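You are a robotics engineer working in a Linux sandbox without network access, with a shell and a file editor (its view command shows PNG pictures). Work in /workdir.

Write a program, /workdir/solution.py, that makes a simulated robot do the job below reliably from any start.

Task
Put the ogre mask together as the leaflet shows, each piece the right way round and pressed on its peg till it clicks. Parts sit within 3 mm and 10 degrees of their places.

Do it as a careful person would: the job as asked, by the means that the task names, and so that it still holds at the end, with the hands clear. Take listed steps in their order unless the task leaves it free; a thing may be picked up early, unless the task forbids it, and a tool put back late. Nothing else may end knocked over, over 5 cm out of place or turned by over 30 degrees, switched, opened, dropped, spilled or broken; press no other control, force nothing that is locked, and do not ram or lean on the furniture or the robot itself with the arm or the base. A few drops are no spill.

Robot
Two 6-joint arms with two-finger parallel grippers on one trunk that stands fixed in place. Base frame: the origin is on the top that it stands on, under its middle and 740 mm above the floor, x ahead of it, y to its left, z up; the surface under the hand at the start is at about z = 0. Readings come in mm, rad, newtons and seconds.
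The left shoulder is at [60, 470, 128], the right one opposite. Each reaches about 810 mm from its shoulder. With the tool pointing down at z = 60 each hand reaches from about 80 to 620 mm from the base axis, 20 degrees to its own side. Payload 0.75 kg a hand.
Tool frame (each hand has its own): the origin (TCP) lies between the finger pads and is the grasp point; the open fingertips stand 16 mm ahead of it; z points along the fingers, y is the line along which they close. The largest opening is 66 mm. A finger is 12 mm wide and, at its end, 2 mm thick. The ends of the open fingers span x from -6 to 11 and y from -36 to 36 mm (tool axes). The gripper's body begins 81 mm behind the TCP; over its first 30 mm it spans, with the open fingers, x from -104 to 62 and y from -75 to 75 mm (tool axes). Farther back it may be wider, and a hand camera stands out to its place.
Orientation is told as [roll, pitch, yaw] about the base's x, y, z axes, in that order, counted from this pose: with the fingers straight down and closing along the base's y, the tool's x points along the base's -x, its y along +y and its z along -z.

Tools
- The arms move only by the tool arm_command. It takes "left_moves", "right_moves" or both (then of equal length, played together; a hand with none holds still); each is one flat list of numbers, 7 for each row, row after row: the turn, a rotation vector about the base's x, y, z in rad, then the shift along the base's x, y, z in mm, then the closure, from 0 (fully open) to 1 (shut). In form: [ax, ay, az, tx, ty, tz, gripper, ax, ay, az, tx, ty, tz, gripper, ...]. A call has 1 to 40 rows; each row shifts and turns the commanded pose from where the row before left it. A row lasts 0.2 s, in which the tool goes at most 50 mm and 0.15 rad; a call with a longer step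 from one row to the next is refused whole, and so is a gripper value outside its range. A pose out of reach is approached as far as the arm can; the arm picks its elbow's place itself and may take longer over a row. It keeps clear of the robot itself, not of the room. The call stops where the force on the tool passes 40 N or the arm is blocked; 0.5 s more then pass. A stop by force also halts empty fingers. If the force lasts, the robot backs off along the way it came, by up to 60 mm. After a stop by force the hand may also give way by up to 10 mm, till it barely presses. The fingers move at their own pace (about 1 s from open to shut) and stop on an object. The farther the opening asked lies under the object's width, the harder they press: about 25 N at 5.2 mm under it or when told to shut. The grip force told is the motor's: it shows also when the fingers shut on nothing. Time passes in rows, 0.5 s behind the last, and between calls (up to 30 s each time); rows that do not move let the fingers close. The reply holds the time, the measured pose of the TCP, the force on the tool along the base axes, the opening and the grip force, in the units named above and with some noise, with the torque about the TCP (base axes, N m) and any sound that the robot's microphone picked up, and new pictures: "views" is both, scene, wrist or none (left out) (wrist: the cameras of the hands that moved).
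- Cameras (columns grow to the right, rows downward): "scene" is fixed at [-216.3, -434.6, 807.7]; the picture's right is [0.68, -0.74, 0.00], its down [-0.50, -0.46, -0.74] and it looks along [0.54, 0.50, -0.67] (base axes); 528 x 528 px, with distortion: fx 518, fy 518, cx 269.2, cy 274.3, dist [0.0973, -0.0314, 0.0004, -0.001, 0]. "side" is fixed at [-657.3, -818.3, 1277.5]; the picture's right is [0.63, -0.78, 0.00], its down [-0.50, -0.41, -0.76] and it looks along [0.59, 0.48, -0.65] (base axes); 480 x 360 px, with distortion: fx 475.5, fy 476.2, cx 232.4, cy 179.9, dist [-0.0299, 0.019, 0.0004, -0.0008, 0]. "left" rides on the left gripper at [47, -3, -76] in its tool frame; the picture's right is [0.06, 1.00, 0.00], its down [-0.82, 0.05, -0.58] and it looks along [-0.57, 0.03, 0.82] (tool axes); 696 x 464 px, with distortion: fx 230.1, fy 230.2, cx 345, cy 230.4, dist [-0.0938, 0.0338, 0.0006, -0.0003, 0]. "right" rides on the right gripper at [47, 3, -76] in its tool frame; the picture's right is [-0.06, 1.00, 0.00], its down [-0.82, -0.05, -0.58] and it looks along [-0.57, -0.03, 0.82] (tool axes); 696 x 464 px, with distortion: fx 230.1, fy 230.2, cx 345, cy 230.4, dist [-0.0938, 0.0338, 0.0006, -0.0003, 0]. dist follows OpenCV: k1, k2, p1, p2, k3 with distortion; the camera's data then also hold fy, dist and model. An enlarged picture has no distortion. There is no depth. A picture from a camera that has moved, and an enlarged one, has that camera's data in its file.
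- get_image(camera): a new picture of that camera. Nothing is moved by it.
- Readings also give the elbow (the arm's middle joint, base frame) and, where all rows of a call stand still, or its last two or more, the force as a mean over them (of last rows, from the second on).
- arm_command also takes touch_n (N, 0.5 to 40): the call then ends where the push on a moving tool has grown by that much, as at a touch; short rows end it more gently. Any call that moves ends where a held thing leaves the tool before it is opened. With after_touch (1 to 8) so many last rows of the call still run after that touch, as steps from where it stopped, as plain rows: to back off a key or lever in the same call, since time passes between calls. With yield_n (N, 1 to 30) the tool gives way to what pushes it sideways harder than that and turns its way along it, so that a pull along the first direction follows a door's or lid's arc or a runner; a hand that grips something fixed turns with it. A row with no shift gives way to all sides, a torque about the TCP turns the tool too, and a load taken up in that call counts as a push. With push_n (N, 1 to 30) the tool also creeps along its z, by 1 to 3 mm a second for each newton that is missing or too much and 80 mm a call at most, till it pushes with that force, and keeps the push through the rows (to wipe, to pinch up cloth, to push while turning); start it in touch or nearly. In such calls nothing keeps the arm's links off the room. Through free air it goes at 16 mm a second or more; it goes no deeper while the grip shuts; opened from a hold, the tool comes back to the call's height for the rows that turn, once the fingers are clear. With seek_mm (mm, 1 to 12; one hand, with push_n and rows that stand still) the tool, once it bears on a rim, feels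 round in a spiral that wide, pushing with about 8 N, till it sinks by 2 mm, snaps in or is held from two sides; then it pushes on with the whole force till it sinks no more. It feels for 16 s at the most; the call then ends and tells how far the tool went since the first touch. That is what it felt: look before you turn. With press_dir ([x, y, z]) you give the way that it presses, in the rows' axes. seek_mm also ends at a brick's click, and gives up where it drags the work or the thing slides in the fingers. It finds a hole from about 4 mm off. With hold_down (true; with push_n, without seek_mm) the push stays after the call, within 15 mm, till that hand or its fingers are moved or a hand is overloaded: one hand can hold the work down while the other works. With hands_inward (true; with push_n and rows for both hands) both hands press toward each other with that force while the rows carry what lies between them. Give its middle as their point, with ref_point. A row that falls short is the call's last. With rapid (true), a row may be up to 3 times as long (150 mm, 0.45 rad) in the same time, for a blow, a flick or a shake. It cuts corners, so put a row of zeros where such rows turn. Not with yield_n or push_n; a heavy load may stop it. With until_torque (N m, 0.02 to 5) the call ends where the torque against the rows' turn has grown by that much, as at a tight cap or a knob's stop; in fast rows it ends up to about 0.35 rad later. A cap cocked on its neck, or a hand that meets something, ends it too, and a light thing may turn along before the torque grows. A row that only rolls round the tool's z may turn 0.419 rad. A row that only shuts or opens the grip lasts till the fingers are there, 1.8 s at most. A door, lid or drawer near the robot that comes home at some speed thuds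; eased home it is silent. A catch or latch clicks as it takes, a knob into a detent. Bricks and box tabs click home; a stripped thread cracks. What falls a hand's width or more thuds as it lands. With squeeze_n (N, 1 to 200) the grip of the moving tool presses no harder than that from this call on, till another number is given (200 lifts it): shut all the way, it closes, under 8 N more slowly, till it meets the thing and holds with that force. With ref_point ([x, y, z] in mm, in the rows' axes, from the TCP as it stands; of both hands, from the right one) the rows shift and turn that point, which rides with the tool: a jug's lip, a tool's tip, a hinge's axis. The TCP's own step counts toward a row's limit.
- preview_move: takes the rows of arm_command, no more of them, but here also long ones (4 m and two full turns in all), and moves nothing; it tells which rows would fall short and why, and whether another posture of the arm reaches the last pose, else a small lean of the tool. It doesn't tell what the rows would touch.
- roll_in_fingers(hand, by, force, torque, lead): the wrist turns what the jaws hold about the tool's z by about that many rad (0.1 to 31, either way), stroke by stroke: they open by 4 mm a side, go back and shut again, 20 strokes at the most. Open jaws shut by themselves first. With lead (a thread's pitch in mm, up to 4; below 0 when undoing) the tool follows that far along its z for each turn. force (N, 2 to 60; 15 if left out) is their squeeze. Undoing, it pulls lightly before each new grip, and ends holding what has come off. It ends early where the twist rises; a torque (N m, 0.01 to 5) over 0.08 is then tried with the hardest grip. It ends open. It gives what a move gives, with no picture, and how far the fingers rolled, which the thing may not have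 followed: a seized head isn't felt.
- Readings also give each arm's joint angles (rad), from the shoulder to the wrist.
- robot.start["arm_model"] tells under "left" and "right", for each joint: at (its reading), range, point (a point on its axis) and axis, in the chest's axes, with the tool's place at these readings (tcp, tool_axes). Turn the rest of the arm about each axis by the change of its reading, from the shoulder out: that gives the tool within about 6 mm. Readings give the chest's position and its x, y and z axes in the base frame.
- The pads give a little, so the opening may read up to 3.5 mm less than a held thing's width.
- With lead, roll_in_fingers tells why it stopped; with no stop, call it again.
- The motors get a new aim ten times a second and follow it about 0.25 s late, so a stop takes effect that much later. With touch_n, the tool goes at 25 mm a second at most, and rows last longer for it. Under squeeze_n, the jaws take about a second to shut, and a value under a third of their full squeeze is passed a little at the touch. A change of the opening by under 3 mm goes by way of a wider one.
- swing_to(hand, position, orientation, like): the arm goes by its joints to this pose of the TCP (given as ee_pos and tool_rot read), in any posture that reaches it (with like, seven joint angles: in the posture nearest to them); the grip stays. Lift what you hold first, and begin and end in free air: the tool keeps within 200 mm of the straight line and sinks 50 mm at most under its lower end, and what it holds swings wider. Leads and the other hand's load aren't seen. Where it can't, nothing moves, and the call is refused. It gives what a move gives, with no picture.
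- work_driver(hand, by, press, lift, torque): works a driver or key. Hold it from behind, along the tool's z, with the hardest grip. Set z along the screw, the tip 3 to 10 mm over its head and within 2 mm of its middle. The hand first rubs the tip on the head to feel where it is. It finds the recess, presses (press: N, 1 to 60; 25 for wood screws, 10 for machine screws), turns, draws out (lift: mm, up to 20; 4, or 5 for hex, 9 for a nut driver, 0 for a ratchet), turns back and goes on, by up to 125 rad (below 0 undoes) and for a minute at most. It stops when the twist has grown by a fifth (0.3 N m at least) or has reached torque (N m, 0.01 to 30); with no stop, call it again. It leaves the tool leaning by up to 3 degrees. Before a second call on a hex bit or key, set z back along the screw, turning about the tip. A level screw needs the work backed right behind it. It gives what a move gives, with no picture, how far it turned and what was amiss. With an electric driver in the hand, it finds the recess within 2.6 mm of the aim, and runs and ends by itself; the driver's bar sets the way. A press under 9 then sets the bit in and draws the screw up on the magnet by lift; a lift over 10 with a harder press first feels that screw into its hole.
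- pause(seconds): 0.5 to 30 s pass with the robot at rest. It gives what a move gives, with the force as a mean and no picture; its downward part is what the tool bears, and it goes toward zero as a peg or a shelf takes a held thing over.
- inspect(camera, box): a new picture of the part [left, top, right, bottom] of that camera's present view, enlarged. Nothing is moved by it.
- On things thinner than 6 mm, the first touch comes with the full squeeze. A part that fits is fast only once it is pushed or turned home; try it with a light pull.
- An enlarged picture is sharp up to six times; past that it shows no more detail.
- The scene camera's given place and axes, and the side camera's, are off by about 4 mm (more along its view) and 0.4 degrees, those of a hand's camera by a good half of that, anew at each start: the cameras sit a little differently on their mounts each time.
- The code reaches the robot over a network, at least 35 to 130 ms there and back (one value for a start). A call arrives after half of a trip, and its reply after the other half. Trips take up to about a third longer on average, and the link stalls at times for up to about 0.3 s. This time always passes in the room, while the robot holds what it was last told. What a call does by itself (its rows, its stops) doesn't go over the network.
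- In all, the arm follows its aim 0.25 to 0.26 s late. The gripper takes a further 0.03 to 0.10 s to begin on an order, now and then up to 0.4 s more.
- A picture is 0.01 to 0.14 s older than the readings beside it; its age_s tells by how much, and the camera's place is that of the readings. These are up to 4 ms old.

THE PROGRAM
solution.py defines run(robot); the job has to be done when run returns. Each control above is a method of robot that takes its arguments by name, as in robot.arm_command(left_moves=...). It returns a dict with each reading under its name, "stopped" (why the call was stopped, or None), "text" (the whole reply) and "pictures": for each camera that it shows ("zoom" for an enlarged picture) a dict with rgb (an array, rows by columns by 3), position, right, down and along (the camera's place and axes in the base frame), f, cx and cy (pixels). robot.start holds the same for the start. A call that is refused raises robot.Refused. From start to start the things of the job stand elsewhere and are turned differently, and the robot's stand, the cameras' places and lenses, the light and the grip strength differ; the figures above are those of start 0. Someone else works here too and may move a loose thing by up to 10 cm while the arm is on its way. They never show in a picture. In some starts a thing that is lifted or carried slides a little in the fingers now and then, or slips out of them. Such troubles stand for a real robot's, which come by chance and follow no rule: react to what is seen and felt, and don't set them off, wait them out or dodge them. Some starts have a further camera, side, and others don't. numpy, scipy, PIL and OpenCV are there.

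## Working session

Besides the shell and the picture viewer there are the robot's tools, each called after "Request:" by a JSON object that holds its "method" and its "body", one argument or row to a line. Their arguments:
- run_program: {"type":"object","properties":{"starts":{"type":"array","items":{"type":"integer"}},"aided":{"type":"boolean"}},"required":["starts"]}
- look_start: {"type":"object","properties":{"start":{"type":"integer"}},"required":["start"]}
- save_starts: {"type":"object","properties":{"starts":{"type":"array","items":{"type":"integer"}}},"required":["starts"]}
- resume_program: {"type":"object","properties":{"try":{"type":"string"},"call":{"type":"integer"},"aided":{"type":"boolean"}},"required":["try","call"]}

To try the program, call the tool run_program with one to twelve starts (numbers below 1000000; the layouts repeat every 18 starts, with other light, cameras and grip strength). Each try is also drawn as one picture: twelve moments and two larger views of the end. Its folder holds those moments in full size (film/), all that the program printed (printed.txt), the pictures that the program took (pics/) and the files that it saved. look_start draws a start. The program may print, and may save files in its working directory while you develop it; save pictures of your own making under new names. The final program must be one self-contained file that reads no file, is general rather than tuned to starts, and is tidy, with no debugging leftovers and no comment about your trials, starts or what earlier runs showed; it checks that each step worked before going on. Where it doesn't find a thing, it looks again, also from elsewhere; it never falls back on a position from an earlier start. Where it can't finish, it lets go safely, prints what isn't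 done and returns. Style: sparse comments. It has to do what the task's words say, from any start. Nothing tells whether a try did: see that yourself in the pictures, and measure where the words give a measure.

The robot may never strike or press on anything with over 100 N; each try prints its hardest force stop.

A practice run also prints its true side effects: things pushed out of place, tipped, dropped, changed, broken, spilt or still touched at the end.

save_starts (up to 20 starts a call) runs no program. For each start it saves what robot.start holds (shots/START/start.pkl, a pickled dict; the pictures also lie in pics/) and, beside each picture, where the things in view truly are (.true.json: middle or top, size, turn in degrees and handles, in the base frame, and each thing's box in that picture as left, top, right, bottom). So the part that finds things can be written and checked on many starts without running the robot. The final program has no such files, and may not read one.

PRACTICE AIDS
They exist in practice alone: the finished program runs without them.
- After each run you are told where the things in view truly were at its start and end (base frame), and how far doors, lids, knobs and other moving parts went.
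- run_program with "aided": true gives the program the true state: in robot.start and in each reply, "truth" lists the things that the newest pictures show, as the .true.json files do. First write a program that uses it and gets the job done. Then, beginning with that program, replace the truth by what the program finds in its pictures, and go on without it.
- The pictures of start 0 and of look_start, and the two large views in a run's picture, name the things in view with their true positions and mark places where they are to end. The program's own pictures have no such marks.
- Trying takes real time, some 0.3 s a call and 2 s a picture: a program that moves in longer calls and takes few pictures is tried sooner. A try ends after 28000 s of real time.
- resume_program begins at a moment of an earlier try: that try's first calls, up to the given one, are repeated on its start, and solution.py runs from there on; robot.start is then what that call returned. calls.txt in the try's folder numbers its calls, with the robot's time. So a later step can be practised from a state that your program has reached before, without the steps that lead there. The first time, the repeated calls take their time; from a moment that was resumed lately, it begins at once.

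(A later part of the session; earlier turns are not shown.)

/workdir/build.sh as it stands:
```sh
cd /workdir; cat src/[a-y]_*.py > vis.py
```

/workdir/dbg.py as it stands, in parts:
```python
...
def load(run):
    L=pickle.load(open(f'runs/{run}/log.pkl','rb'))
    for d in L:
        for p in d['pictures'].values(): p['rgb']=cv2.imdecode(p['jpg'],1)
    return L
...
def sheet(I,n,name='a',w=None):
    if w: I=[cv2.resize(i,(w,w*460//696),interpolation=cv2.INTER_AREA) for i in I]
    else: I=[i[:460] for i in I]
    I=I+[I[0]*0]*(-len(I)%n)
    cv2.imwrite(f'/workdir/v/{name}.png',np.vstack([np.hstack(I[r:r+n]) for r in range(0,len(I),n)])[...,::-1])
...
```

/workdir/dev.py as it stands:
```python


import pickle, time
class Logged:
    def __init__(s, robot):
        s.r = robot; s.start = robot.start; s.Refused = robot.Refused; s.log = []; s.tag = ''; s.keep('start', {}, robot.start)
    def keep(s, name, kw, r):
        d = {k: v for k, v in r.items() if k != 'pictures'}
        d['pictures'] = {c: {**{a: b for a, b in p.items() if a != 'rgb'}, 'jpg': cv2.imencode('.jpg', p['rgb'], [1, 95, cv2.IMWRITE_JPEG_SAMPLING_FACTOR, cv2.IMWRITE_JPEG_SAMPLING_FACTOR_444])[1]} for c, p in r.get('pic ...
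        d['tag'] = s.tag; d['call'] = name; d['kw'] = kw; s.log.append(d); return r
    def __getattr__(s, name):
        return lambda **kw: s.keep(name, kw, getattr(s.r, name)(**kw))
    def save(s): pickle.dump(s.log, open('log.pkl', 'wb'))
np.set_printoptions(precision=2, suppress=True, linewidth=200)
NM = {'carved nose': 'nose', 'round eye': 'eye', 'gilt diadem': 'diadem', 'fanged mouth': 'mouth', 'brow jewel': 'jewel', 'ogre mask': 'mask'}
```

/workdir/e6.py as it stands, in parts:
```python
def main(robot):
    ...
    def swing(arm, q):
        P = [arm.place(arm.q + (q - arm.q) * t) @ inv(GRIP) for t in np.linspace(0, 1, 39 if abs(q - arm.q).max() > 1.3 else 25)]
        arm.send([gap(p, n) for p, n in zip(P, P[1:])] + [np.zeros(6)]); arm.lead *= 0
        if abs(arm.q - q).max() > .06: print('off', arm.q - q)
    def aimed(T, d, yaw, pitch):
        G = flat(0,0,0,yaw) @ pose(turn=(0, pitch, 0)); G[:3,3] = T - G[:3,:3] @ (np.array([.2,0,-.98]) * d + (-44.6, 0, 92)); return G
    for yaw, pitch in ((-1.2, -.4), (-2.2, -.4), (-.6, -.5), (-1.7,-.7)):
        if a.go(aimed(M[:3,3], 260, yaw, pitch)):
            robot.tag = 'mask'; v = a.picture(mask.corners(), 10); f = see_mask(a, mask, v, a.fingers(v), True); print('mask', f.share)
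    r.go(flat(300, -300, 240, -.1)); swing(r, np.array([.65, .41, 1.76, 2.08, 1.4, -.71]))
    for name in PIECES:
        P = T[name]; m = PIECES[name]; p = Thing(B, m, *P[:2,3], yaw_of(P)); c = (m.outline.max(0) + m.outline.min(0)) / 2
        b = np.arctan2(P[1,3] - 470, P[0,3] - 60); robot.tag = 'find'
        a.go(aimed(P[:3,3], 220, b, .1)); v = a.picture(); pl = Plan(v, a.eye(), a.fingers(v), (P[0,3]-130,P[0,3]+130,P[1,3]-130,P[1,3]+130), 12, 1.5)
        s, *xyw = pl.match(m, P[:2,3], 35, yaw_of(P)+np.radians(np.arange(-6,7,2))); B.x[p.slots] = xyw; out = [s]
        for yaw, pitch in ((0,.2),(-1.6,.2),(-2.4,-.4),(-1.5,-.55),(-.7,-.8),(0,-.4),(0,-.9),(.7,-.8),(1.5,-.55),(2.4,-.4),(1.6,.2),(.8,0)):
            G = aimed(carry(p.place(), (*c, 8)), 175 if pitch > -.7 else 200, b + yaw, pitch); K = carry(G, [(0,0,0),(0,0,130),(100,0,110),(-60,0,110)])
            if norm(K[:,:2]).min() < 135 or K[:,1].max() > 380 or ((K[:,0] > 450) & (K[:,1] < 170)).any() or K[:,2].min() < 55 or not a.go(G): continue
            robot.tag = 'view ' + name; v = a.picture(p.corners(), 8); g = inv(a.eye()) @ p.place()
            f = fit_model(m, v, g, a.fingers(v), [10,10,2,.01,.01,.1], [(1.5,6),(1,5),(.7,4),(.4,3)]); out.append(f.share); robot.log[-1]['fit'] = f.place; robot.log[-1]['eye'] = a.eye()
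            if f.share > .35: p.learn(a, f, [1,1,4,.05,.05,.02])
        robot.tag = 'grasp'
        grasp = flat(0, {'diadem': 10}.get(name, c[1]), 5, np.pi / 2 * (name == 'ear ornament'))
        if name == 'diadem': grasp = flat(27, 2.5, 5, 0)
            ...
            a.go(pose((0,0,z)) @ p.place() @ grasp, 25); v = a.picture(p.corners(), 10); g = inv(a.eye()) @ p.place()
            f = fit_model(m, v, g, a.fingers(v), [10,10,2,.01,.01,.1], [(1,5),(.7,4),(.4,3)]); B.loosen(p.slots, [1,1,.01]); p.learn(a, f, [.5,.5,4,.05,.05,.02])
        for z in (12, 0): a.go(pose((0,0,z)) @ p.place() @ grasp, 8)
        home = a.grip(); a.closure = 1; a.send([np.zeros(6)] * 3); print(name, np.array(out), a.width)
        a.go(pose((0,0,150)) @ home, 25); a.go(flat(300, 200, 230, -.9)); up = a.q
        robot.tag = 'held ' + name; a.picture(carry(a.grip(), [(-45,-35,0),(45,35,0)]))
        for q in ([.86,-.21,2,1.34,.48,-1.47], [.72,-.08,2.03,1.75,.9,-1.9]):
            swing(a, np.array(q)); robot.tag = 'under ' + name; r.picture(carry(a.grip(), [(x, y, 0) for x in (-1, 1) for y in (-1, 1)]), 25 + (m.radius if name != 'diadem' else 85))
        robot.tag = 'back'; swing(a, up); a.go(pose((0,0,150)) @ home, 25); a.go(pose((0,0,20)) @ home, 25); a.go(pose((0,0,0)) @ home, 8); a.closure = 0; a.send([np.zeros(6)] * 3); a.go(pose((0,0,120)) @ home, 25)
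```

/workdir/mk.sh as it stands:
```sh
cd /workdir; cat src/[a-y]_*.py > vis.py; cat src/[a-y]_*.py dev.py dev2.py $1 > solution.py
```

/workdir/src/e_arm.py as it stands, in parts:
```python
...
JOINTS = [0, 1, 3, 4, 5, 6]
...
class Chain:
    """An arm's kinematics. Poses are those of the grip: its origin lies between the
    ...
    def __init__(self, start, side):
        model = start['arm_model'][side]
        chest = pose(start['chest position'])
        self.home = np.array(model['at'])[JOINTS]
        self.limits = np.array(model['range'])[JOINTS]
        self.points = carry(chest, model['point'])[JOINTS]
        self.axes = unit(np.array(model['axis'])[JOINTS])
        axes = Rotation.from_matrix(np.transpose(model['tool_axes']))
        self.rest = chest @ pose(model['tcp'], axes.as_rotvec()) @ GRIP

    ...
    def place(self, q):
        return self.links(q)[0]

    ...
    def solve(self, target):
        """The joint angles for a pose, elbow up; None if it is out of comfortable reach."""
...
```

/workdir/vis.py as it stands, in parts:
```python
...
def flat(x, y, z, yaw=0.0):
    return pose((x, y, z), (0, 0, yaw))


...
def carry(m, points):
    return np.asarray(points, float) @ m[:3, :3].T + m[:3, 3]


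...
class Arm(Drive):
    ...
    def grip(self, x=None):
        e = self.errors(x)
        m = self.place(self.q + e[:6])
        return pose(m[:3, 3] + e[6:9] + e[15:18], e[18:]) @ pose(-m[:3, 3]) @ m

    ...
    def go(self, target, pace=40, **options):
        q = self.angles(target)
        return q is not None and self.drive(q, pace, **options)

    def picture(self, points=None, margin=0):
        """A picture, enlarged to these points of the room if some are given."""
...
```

View /workdir/v/a.png

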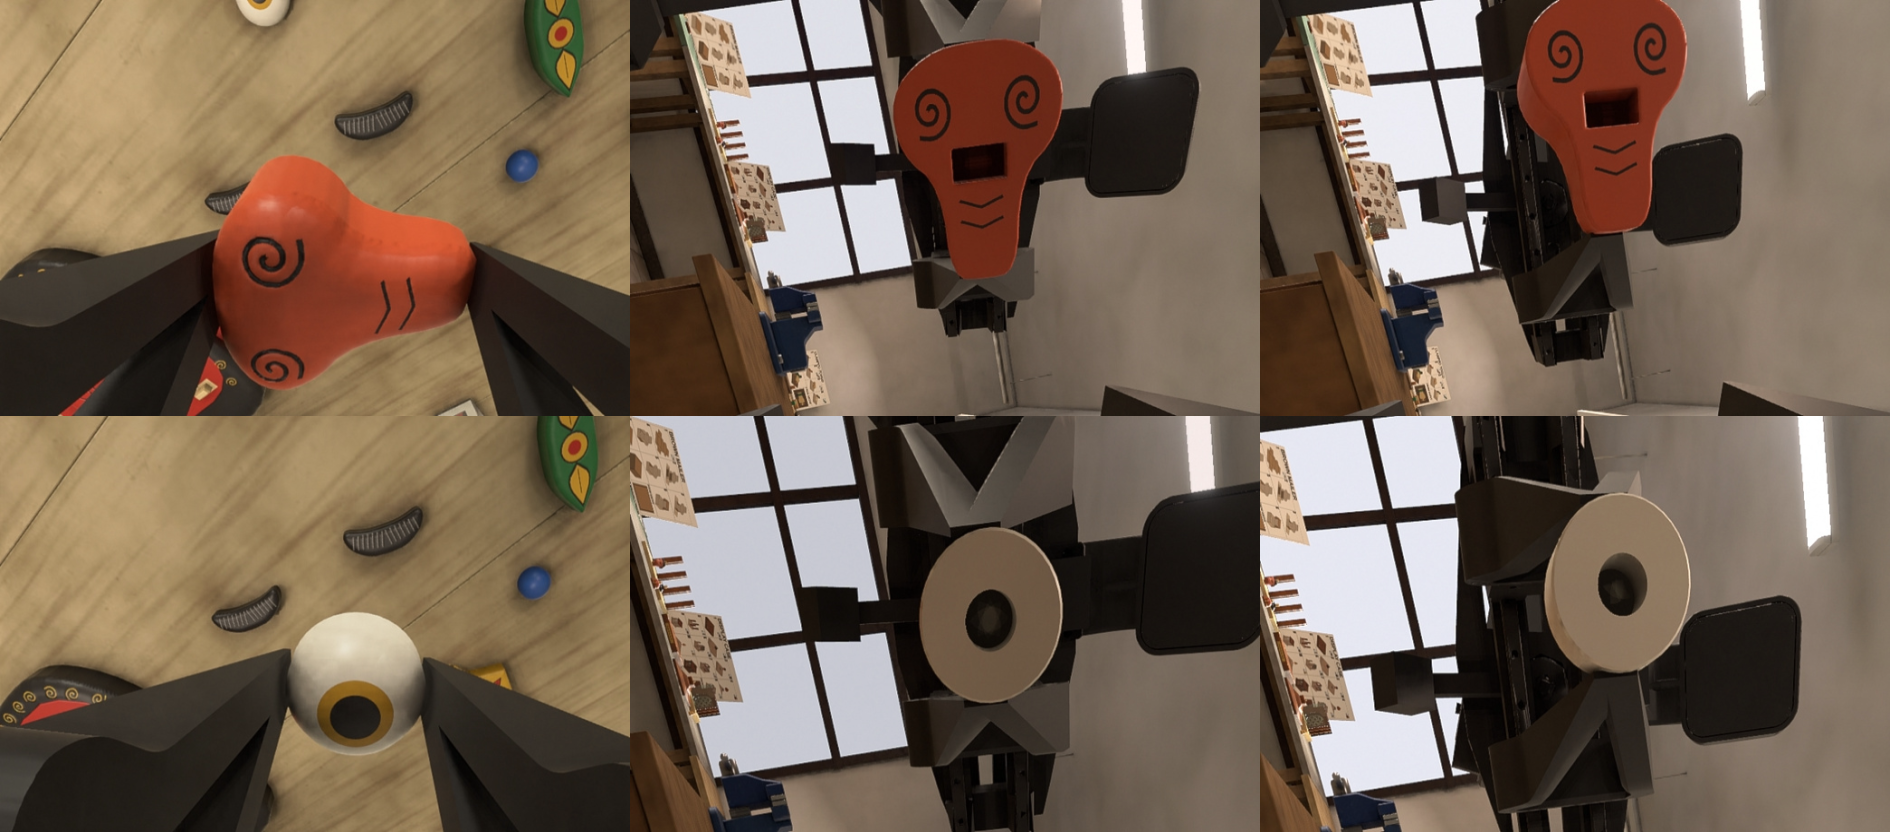

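```bash
cd /workdir; cat > x1.py <<'E'
from dbg import *
L=load('012_start10')
I=[]
for i,d in enumerate(L):
    if d['tag']=='grasp':
        if d['call']=='arm_command': print(i, np.array(d['left_ee_pos']), d['stopped'], np.array(d['left_ft_force']), d['left_grip_width'])
        elif 'zoom' in d['pictures']: I.append(d['pictures']['zoom']['rgb'])
sheet([cv2.resize(i,(696,464)) for i in I[2::3]],4,w=470)
E
python3 x1.py
```

```text
18 [ 96.5 152.7  84.4] None [ 0.1  6.5 -0.9] 66.0
20 [100.2  64.6  56.6] None [-0.7  8.2  0. ] 66.0
22 [100.1  63.2  53.1] None [-0.3 -1.1  3.6] 66.0
24 [99.  63.5 29.5] None [ 0.5 -0.6  4.8] 66.0
25 [98.7 63.8 18.7] None [ 0.5 -2.1  3.7] 66.0
26 [98.7 63.9 18.4] None [-1.5  0.2  5.4] 51.3
27 [ 99.2  59.8 164.8] None [ 0.4 -2.2 -4.8] 51.3
28 [302.  202.3 243.7] None [-3.6  3.7 -4.7] 51.3
62 [228.9 212.5 121.9] None [ 2.6 -3.9 -1.4] 66.2
64 [225.6 217.   57. ] None [-0.1 -0.8  3.2] 66.2
66 [225.8 215.   53. ] None [ 1.6 -0.8  4.2] 66.2
68 [226.9 215.9  30.4] None [ 0.8 -1.5  3.2] 66.2
69 [226.4 216.   17.6] None [0.4 1.1 3.9] 66.2
70 [225.9 215.7  17.4] None [-1.4  0.7  1.7] 28.8
71 [227.6 212.3 167.1] None [ 0.3 -1.6 -5.7] 28.8
72 [302.4 201.5 242.6] None [-4.8  6.3 -4.9] 28.8
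104 [474.4 184.6 112.6] None [-11.1   7.7  -1.9] 65.9
106 [476.7 183.   88.3] None [ 0.8 -0.1  3.6] 65.9
108 [478.  182.2  71.8] None [ 1.  -0.2  4. ] 65.9
110 [477.4 182.2  49.2] None [-1.   0.7  3.2] 65.9
111 [479.1 180.4  34.4] None [ 0.4 -0.6  3.3] 65.9
112 [478.8 180.7  32.3] None [-0.8  0.1  2.4] 0.0
113 [478.3 180.8 182.3] None [-10.2   7.7  -5.7] 0.0
114 [397.9 191.  209.8] None [11.  -8.7  3.2] 0.0
154 [325.2 210.4 104.8] None [ 6.5 -7.   0. ] 65.8
156 [323.  209.4  95. ] None [ 5.3 -6.6  0. ] 65.8
158 [321.  209.3  88.6] None [ 4.6 -6.6  0.4] 65.8
160 [320.3 209.3  87.8] None [ 5.4 -5.8  0. ] 65.8
161 [318.1 208.3  87. ] None [ 6.  -6.2  0.8] 65.8
162 [317.9 208.3  87. ] None [ 3.2 -3.8 -1.4] 0.1
163 [314.6 209.  216.2] None [ 0.7  0.2 -4.1] 0.1
164 [312.5 207.9 218.9] None [ 0.8 -1.1 -5.6] 0.1
198 [ 78.4 158.1 104.9] None [ 0.2  0.  -4.7] 66.0
200 [ 76.7 156.5  85.7] None [-0.3 -1.   4.2] 66.0
202 [ 76.3 156.7  69.5] None [-0.4 -0.6  3.9] 66.0
204 [ 73.7 156.8  43.5] None [ 0.6 -0.1  4.6] 66.0
205 [ 74.3 157.2  26.5] None [-0.1 -1.4  3.7] 66.0
206 [ 73.6 156.3  28.1] None [-0.6  1.   6.7] 0.0
207 [ 75.9 162.9 174.2] None [ 0.9 -1.4 -5.5] 0.0
208 [144.  172.2 194.3] None [-0.2 -0.4 -5.1] 0.0
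239 [217.  327.7 102.3] None [ 3.7 -3.9  0.3] 66.0
241 [213.4 328.4  86.8] None [ 4.9 -4.8  1.3] 66.0
243 [211.7 326.   84. ] None [ 3.4 -4.7  0.7] 66.0
245 [209.8 324.2  83.8] None [ 2.4 -2.   2.1] 66.0
246 [207.8 322.5  82.9] None [ 2.4 -2.7  1.6] 66.0
247 [207.9 322.7  82.1] None [0.5 0.5 0. ] 0.0
248 [203.2 322.7 209.5] None [ 1.  -1.7 -4.1] 0.0
249 [226.  289.4 219.1] None [-4.   4.3 -3.9] 0.0
276 [205.4 310.3 198.7] None [ 2.2 -3.   3.4] 66.0
278 [206.1 309.4 198.6] None [0.2 0.  2.7] 66.0
280 [207.4 308.9 197.5] None [-0.6  1.   3. ] 66.0
282 [208.7 307.2 195. ] None [-0.1  0.7  4.7] 66.0
283 [209.1 306.3 193.8] None [ 0.4 -1.3  4. ] 66.0
284 [210.8 305.8 190.5] None [ 0.  -0.3  4. ] 66.0
285 [211.3 305.3 188.8] None [ 0.9 -0.2  3.2] 66.0
286 [211.9 305.1 187.8] None [-0.7 -0.2  3. ] 0.0
287 [204.4 299.4 187.8] None [ 2.7 -4.6  3.1] 0.0
288 [204.1 299.4 187.7] None [ 3.1 -3.4  2. ] 0.0
289 [207.2 293.2 189.2] None [-2.8  3.9 -4.6] 0.0
327 [420.  256.1 104.7] None [ 7.7 -5.2 -2.7] 65.9
329 [416.5 256.   92.4] None [ 5.1 -3.1  1.4] 65.9
331 [415.7 255.2  83.4] None [-0.1 -0.4  4. ] 65.9
333 [414.4 255.   57.8] None [ 2.2 -0.8  3.7] 65.9
334 [413.4 252.6  38.2] None [ 0.4 -0.4  3.7] 65.9
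335 [413.3 252.4  36.9] None [ 2.1 -1.1  2.1] 0.1
336 [411.6 253.2 186.4] None [ 2.  -0.4 -4.9] 0.1
337 [384.8 238.9 206.1] None [ 9.5 -7.1  1.4] 0.1
```

View /workdir/v/a.png

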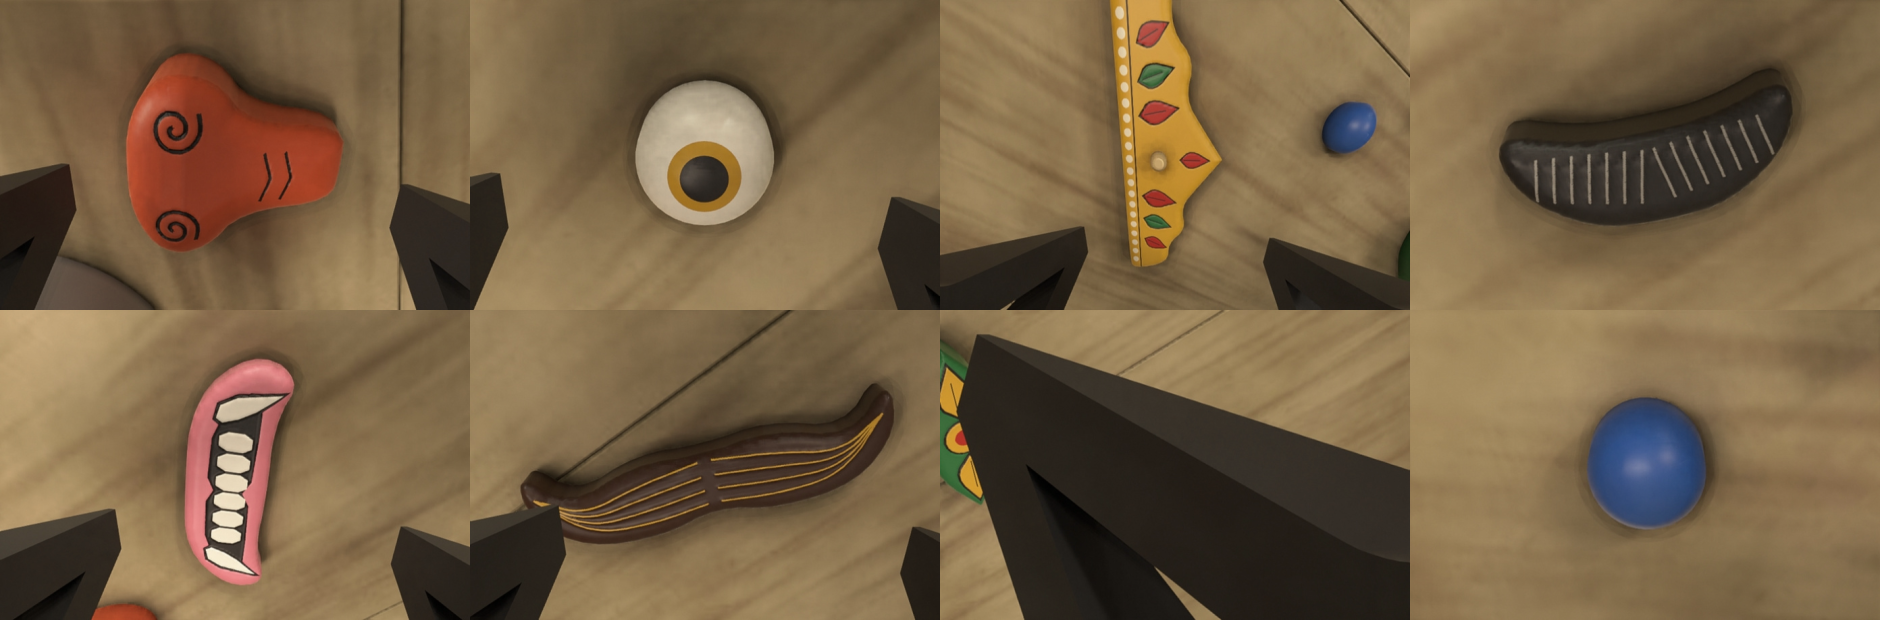

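```bash
cd /workdir; cat > x1.py <<'E'
from dbg import *
L=load('012_start10')
for i in list(range(100,115))+list(range(148,164)):
    d=L[i]
    if d['call']=='arm_command':
        m=np.array(d['kw']['left_moves']).reshape(-1,7)
        print(i,d['tag'],len(m),m[:,3:6].sum(0),m[:,:3].sum(0),np.array(d['left_ee_pos']),np.array(d['left_joint angles']),'|',d['text'][:150].split('clock')[0])
print(L[156]['text'])
E
python3 x1.py
```

```text
100 view diadem 30 [ 87.33 -26.39  10.97] [-0.11  0.94  1.6 ] [385.2 237.5  84.5] [ 0.62 -0.07  0.    2.42  3.01  0.04 -3.01] | 
102 view diadem 19 [ 75.19 -55.62  14.41] [0.22 0.8  0.78] [459.5 186.3 102.3] [ 0.65  0.49  0.    1.29  3.06 -1.35 -2.38] | 
104 grasp 5 [21.55 -1.48 15.97] [-0.03  0.07  0.24] [474.4 184.6 112.6] [ 0.64  0.56  0.    1.13  3.06 -1.47 -2.24] | 
106 grasp 5 [  1.68  -1.76 -57.21] [-0.05  0.05  0.07] [476.7 183.   88.3] [ 0.64  0.59  0.    1.18  3.06 -1.4  -2.2 ] | 
108 grasp 4 [  2.57  -2.67 -34.68] [-0.06  0.04  0.04] [478.  182.2  71.8] [ 0.64  0.61  0.    1.2   3.06 -1.36 -2.18] | 
110 grasp 9 [  1.07  -1.56 -41.07] [-0.06  0.05  0.02] [477.4 182.2  49.2] [ 0.64  0.63  0.    1.23  3.06 -1.31 -2.16] | 
111 grasp 7 [  2.6   -0.37 -30.49] [-0.06  0.04  0.01] [479.1 180.4  34.4] [ 0.64  0.66  0.    1.24  3.06 -1.27 -2.15] | 
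112 grasp 3 [0. 0. 0.] [0. 0. 0.] [478.8 180.7  32.3] [ 0.64  0.66  0.    1.25  3.06 -1.26 -2.15] | 
113 grasp 11 [ -2.21   1.6  155.56] [0.02 0.02 0.01] [478.3 180.8 182.3] [ 0.64  0.63  0.    0.79  3.06 -1.79 -2.18] | 
114 grasp 16 [-184.06   23.87   67.05] [-0.07  0.08 -1.23] [397.9 191.  209.8] [ 0.73  0.3   0.    1.23  3.06 -1.66 -2.63] | 
148 view eyebrow 13 [28.62 -1.37  5.95] [-0.14  0.04  0.89] [318.  184.2 100.8] [ 0.96  0.4   0.    1.51  2.9  -1.61 -0.54] | 
150 view eyebrow 17 [16.88 49.44  1.33] [-0.58  0.25 -0.8 ] [327.1 213.7  97.1] [ 0.81  0.16  0.    1.82  3.06 -1.22 -1.16] | 
152 view eyebrow 15 [ 2.24 -7.46  7.33] [-0.06  0.08 -1.14] [328.1 211.7 100.5] [ 0.81  0.14  0.    1.84  3.06 -1.19 -1.67] | 
154 grasp 32 [-14.53  -3.19  18.47] [ 0.03  0.05 -2.75] [325.2 210.4 104.8] [ 0.81  0.1   0.    1.86  3.06 -1.16 -2.39] | 
156 grasp 24 [-14.01   0.56 -56.01] [ 0.04  0.09 -2.01] [323.  209.4  95. ] [ 0.82  0.1   0.    1.9   3.06 -1.1  -2.77] | 
158 grasp 20 [ -7.46  -1.65 -40.62] [ 0.03  0.1  -1.62] [321.  209.3  88.6] [ 0.82  0.1   0.    1.93  3.06 -1.07 -3.05] | 
160 grasp 17 [ -5.84  -1.32 -57.06] [ 0.03  0.11 -1.34] [320.3 209.3  87.8] [ 0.83  0.1   0.    1.93  3.06 -1.06 -3.05] | 
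161 grasp 17 [ -5.34  -1.18 -68.18] [ 0.03  0.11 -1.33] [318.1 208.3  87. ] [ 0.83  0.1   0.    1.93  3.06 -1.06 -3.05] | 
162 grasp 3 [0. 0. 0.] [0. 0. 0.] [317.9 208.3  87. ] [ 0.83  0.1   0.    1.93  3.06 -1.06 -3.06] | 
163 grasp 11 [ -2.79   3.78 160.02] [0.01 0.   0.01] [314.6 209.  216.2] [ 0.84 -0.    0.    1.62  3.06 -1.5  -3.06] | 
clock: 295.8
left_ee_pos: [323.0, 209.4, 95.0]
left_tool_rot: [0.054, -0.06, -0.487]
left_ft_force: [5.3, -6.6, 0.0]
left_wrist_torque: [0.22, 0.13, 0.0]
left_grip_width: 65.8
left_gripper_force: 0.2
left_joint angles: [0.82, 0.103, 0.0, 1.902, 3.061, -1.1, -2.773]
left_elbow: [122.5, 404.3, 418.5]
left hand out of reach, approached as far as the arm can: row 7 (row 7: joint 4 at its end (1 is at the shoulder); short by 1.0 mm and 0.07 rad)
right_ee_pos: [359.5, -23.8, 266.8]
right_tool_rot: [1.878, 0.031, 0.188]
right_ft_force: [-0.3, 0.2, -0.4]
right_wrist_torque: [0.04, 0.01, 0.01]
right_grip_width: 66.1
right_gripper_force: 0.2
right_joint angles: [0.66, 0.419, 0.0, 1.763, 2.105, 1.381, -0.705]
right_elbow: [199.6, -361.7, 377.6]
left joints allow a turn about the tool's z of: [0.175, -5.76]
chest position: [-0.1, -0.1, 128.0]
chest axes: [[1.0, 0.0, 0.0], [0.0, 1.0, 0.0], [0.0, 0.0, 1.0]]
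```

```bash
cd /workdir; python3 - <<'E'
import re
s=open('src/e_arm.py').read()
s=s.replace("""        self.limits = np.array(model['range'])[JOINTS]
""","""        self.limits = np.array(model['range'])[JOINTS]
        self.limits[4, 0] = 0.3  # nearer to straight, the wrist may flip over
""")
open('src/e_arm.py','w').write(s)
s=open('e6.py').read()
s=s.replace("""        a.go(aimed(P[:3,3], 220, b, .1)); v""","""        any(a.go(aimed(P[:3,3], 220, b, t)) for t in (.1, -.2, -.4)); v""")
s=s.replace("((0,.2),(-1.6,.2),(-2.4,-.4),(-1.5,-.55),(-.7,-.8),(0,-.4),(0,-.9),(.7,-.8),(1.5,-.55),(2.4,-.4),(1.6,.2),(.8,0))","((0,.2),(-1.5,-.3),(0,-.4),(1.5,-.3),(.8,0))")
s=s.replace("""        robot.tag = 'back';""","""        for q in ([.45,.1,1.7,1.6,1.7,-1.9], [.45,.1,1.7,1.6,1.7,-.33], [.45,.1,1.7,1.6,1.7,1.24])[:0]:
            swing(a, np.array(q))
        for roll in (0, 1.57, 3.14):
            swing(a, np.array([.55,-.1,1.75,0,1.6,-1.5+roll])); robot.tag = 'side ' + name; r.picture(carry(a.grip(), [(x, y, 0) for x in (-1, 1) for y in (-1, 1)]), 25 + (m.radius if name != 'diadem' else 85))
        robot.tag = 'back';""")
open('e7.py','w').write(s)
E
bash build.sh; cat > x1.py <<'E'
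from dbg import *
L=load('012_start10')
a=Chain(L[0],'left'); r=Chain(L[0],'right')
print(a.limits.T)
for q in ([.86,-.21,2,1.34,.48,-1.47], [.72,-.08,2.03,1.75,.9,-1.9],[.55,-.1,1.75,0,1.6,-1.5]):
    print(a.place(np.array(q)))
print(r.place(np.array([.65, .41, 1.76, 2.08, 1.4, -.71])))
for d in L:
    if d['tag']=='under nose' and d['call']=='inspect': print({k:v for k,v in d['pictures']['zoom'].items() if k not in('rgb','jpg')})
print(a.solve(flat(300,200,200,-.9)))
E
python3 x1.py
```

```text
[[-3.05 -1.82  0.03 -3.05  0.3  -3.05]
 [ 3.05  1.22  3.11  3.05  2.2   3.05]]
[[  0.06   0.98  -0.21 293.08]
 [ -0.29   0.22   0.93  50.79]
 [  0.96   0.     0.3  302.42]
 [  0.     0.     0.     1.  ]]
[[  0.07   1.     0.04 288.2 ]
 [ -0.1   -0.03   0.99  48.46]
 [  0.99  -0.08   0.1  296.68]
 [  0.     0.     0.     1.  ]]
[[ -0.46   0.88   0.09 321.06]
 [ -0.89  -0.46  -0.06 312.53]
 [ -0.01  -0.11   0.99 194.24]
 [  0.     0.     0.     1.  ]]
[[  0.98   0.07   0.19 351.81]
 [  0.2   -0.29  -0.93 -13.66]
 [ -0.     0.95  -0.3  275.2 ]
 [  0.     0.     0.     1.  ]]
{'position': array([ 326.7, -105.6,  249.5]), 'right': array([ 0.14, -0.28,  0.95]), 'down': array([ 0.9 , -0.37, -0.24]), 'along': array([0.42, 0.89, 0.2 ]), 'f': 518.2, 'cx': 343.9, 'cy': 555.4, 'age_s': 0.026}
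{'position': array([ 326.7, -105.5,  249.3]), 'right': array([ 0.14, -0.28,  0.95]), 'down': array([ 0.9 , -0.37, -0.24]), 'along': array([0.42, 0.89, 0.2 ]), 'f': 513.4, 'cx': 332.3, 'cy': 549.9, 'age_s': 0.041}
[ 0.84  0.01  1.59 -0.    1.53 -0.06]
```

```bash
cd /workdir; python3 - <<'E'
s=open('e7.py').read()
i=s.index("        for q in ([.45"); j=s.index("        robot.tag = 'back'")
s=s[:i]+"""        swing(a, up)
        for yaw in (-1.57, -.7, 0):
            a.go(flat(290, 75, 250, yaw)); robot.tag = 'side ' + name; r.picture(carry(a.grip(), [(x, y, 5) for x in (-1, 1) for y in (-1, 1)]), 20 + (m.radius if name != 'diadem' else 85))
        a.go(flat(300, 200, 230, -.9))
"""+s[j:].replace("swing(a, up); ","")
open('e7.py','w').write(s)
E
bash mk.sh e7.py; tail -22 e7.py
```

```text
            robot.tag = 'view ' + name; v = a.picture(p.corners(), 8); g = inv(a.eye()) @ p.place()
            f = fit_model(m, v, g, a.fingers(v), [10,10,2,.01,.01,.1], [(1.5,6),(1,5),(.7,4),(.4,3)]); out.append(f.share); robot.log[-1]['fit'] = f.place; robot.log[-1]['eye'] = a.eye()
            if f.share > .35: p.learn(a, f, [1,1,4,.05,.05,.02])
        robot.tag = 'grasp'
        grasp = flat(0, {'diadem': 10}.get(name, c[1]), 5, np.pi / 2 * (name == 'ear ornament'))
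        if name == 'diadem': grasp = flat(27, 2.5, 5, 0)
        if name in ('eye', 'jewel'): grasp = flat(0, 0, 5, b - yaw_of(p.place()))
        if abs(wrap(yaw_of(p.place() @ grasp) - b)) > np.pi / 2: grasp = grasp @ flat(0,0,0,np.pi)
        for z in (100, 40, 35):
            a.go(pose((0,0,z)) @ p.place() @ grasp, 25); v = a.picture(p.corners(), 10); g = inv(a.eye()) @ p.place()
            f = fit_model(m, v, g, a.fingers(v), [10,10,2,.01,.01,.1], [(1,5),(.7,4),(.4,3)]); B.loosen(p.slots, [1,1,.01]); p.learn(a, f, [.5,.5,4,.05,.05,.02])
        for z in (12, 0): a.go(pose((0,0,z)) @ p.place() @ grasp, 8)
        home = a.grip(); a.closure = 1; a.send([np.zeros(6)] * 3); print(name, np.array(out), a.width)
        a.go(pose((0,0,150)) @ home, 25); a.go(flat(300, 200, 230, -.9)); up = a.q
        robot.tag = 'held ' + name; a.picture(carry(a.grip(), [(-45,-35,0),(45,35,0)]))
        for q in ([.86,-.21,2,1.34,.48,-1.47], [.72,-.08,2.03,1.75,.9,-1.9]):
            swing(a, np.array(q)); robot.tag = 'under ' + name; r.picture(carry(a.grip(), [(x, y, 0) for x in (-1, 1) for y in (-1, 1)]), 25 + (m.radius if name != 'diadem' else 85))
        swing(a, up)
        for yaw in (-1.57, -.7, 0):
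            a.go(flat(290, 75, 250, yaw)); robot.tag = 'side ' + name; r.picture(carry(a.grip(), [(x, y, 5) for x in (-1, 1) for y in (-1, 1)]), 20 + (m.radius if name != 'diadem' else 85))
        a.go(flat(300, 200, 230, -.9))
        robot.tag = 'back'; a.go(pose((0,0,150)) @ home, 25); a.go(pose((0,0,20)) @ home, 25); a.go(pose((0,0,0)) @ home, 8); a.closure = 0; a.send([np.zeros(6)] * 3); a.go(pose((0,0,120)) @ home, 25)
```

Request:
{"method": "run_program", "body": {
  "starts": [10],
  "aided": true
}}

```text
start 10: the program ran to its end; ended at 669 s after 311 calls; force stops 0; side effects: none; picture: runs/013_start10/film.png
truly, at the start (base frame, mm): ogre mask middle [286.0, -77.0, 19.0], turned -98.0 degrees; carved nose middle [96.0, 55.0, 15.0], turned -114.0 degrees; round eye middle [351.0, 137.0, 10.0], turned -26.0 degrees; round eye middle [223.0, 210.0, 10.0], turned -172.0 degrees; gilt diadem middle [449.0, 177.0, 12.0], turned 18.0 degrees; eyebrow middle [279.0, 106.0, 8.0], turned -116.0 degrees; eyebrow middle [315.0, 205.0, 8.0], turned -121.0 degrees; fanged mouth middle [68.0, 150.0, 8.0], turned -50.0 degrees; moustache middle [206.0, 320.0, 8.0], turned 61.0 degrees; ear ornament middle [361.0, 307.0, 10.0], turned -114.0 degrees; ear ornament middle [454.0, 351.0, 10.0], turned 137.0 degrees; brow jewel middle [411.0, 250.0, 8.0], turned -17.0 degrees; leaflet middle [601.0, -142.0, 133.0], turned -103.0 degrees
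truly, at the end (base frame, mm): ogre mask middle [286.0, -77.0, 19.0], turned -98.0 degrees; carved nose middle [93.0, 57.0, 15.0], turned -113.0 degrees; round eye middle [351.0, 137.0, 10.0], turned -26.0 degrees; round eye middle [223.0, 208.0, 10.0], turned -172.0 degrees; gilt diadem middle [446.0, 176.0, 12.0], turned 21.0 degrees; eyebrow middle [279.0, 106.0, 8.0], turned -116.0 degrees; eyebrow middle [314.0, 205.0, 8.0], turned -121.0 degrees; fanged mouth middle [69.0, 151.0, 8.0], turned -51.0 degrees; moustache middle [206.0, 320.0, 8.0], turned 61.0 degrees; ear ornament middle [361.0, 307.0, 10.0], turned -114.0 degrees; ear ornament middle [454.0, 352.0, 10.0], turned 137.0 degrees; brow jewel middle [408.0, 250.0, 8.0], turned -17.0 degrees; leaflet middle [601.0, -142.0, 133.0], turned -103.0 degrees
truly, parts that move: desk fan speed dial turns from 0 (shut) to 120 (open) degrees: 0 at the start, 0 to 0 on the way, 0 at the end
mask 0.9741585440376502
mask 0.9550543030936971
mask 0.9801592958018881
mask 0.9105394565651425
nose [0.86] 51.3
eye [0.68 1.   0.79 0.76 0.77 1.  ] 28.6
diadem [0.67 0.77 0.84 0.87] 31.6
eyebrow [0.83 0.98 0.84 0.82 0.74 0.8 ] 15.1
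mouth [0.68 0.83 0.87 0.91 0.88] 25.6
moustache [0.71 0.56 0.72 0.7 ] 19.7
ear ornament [0.76 0.99] 24.6
jewel [0.92 1.   1.   1.   1.   1.  ] 18.6
```

```bash
cd /workdir; cat > x1.py <<'E'
from dbg import *
L=load('013_start10')
I=[d['pictures']['zoom']['rgb'] for d in L if d['tag'].startswith('under') and 'zoom' in d['pictures']]
sheet(I[4:],4,w=470)
I=[d['pictures']['zoom']['rgb'] for d in L if d['tag'].startswith('side') and 'zoom' in d['pictures']]
sheet(I[0::3]+I[1::3],4,'b',w=470)
E
python3 x1.py
```

```text
(no output)
```

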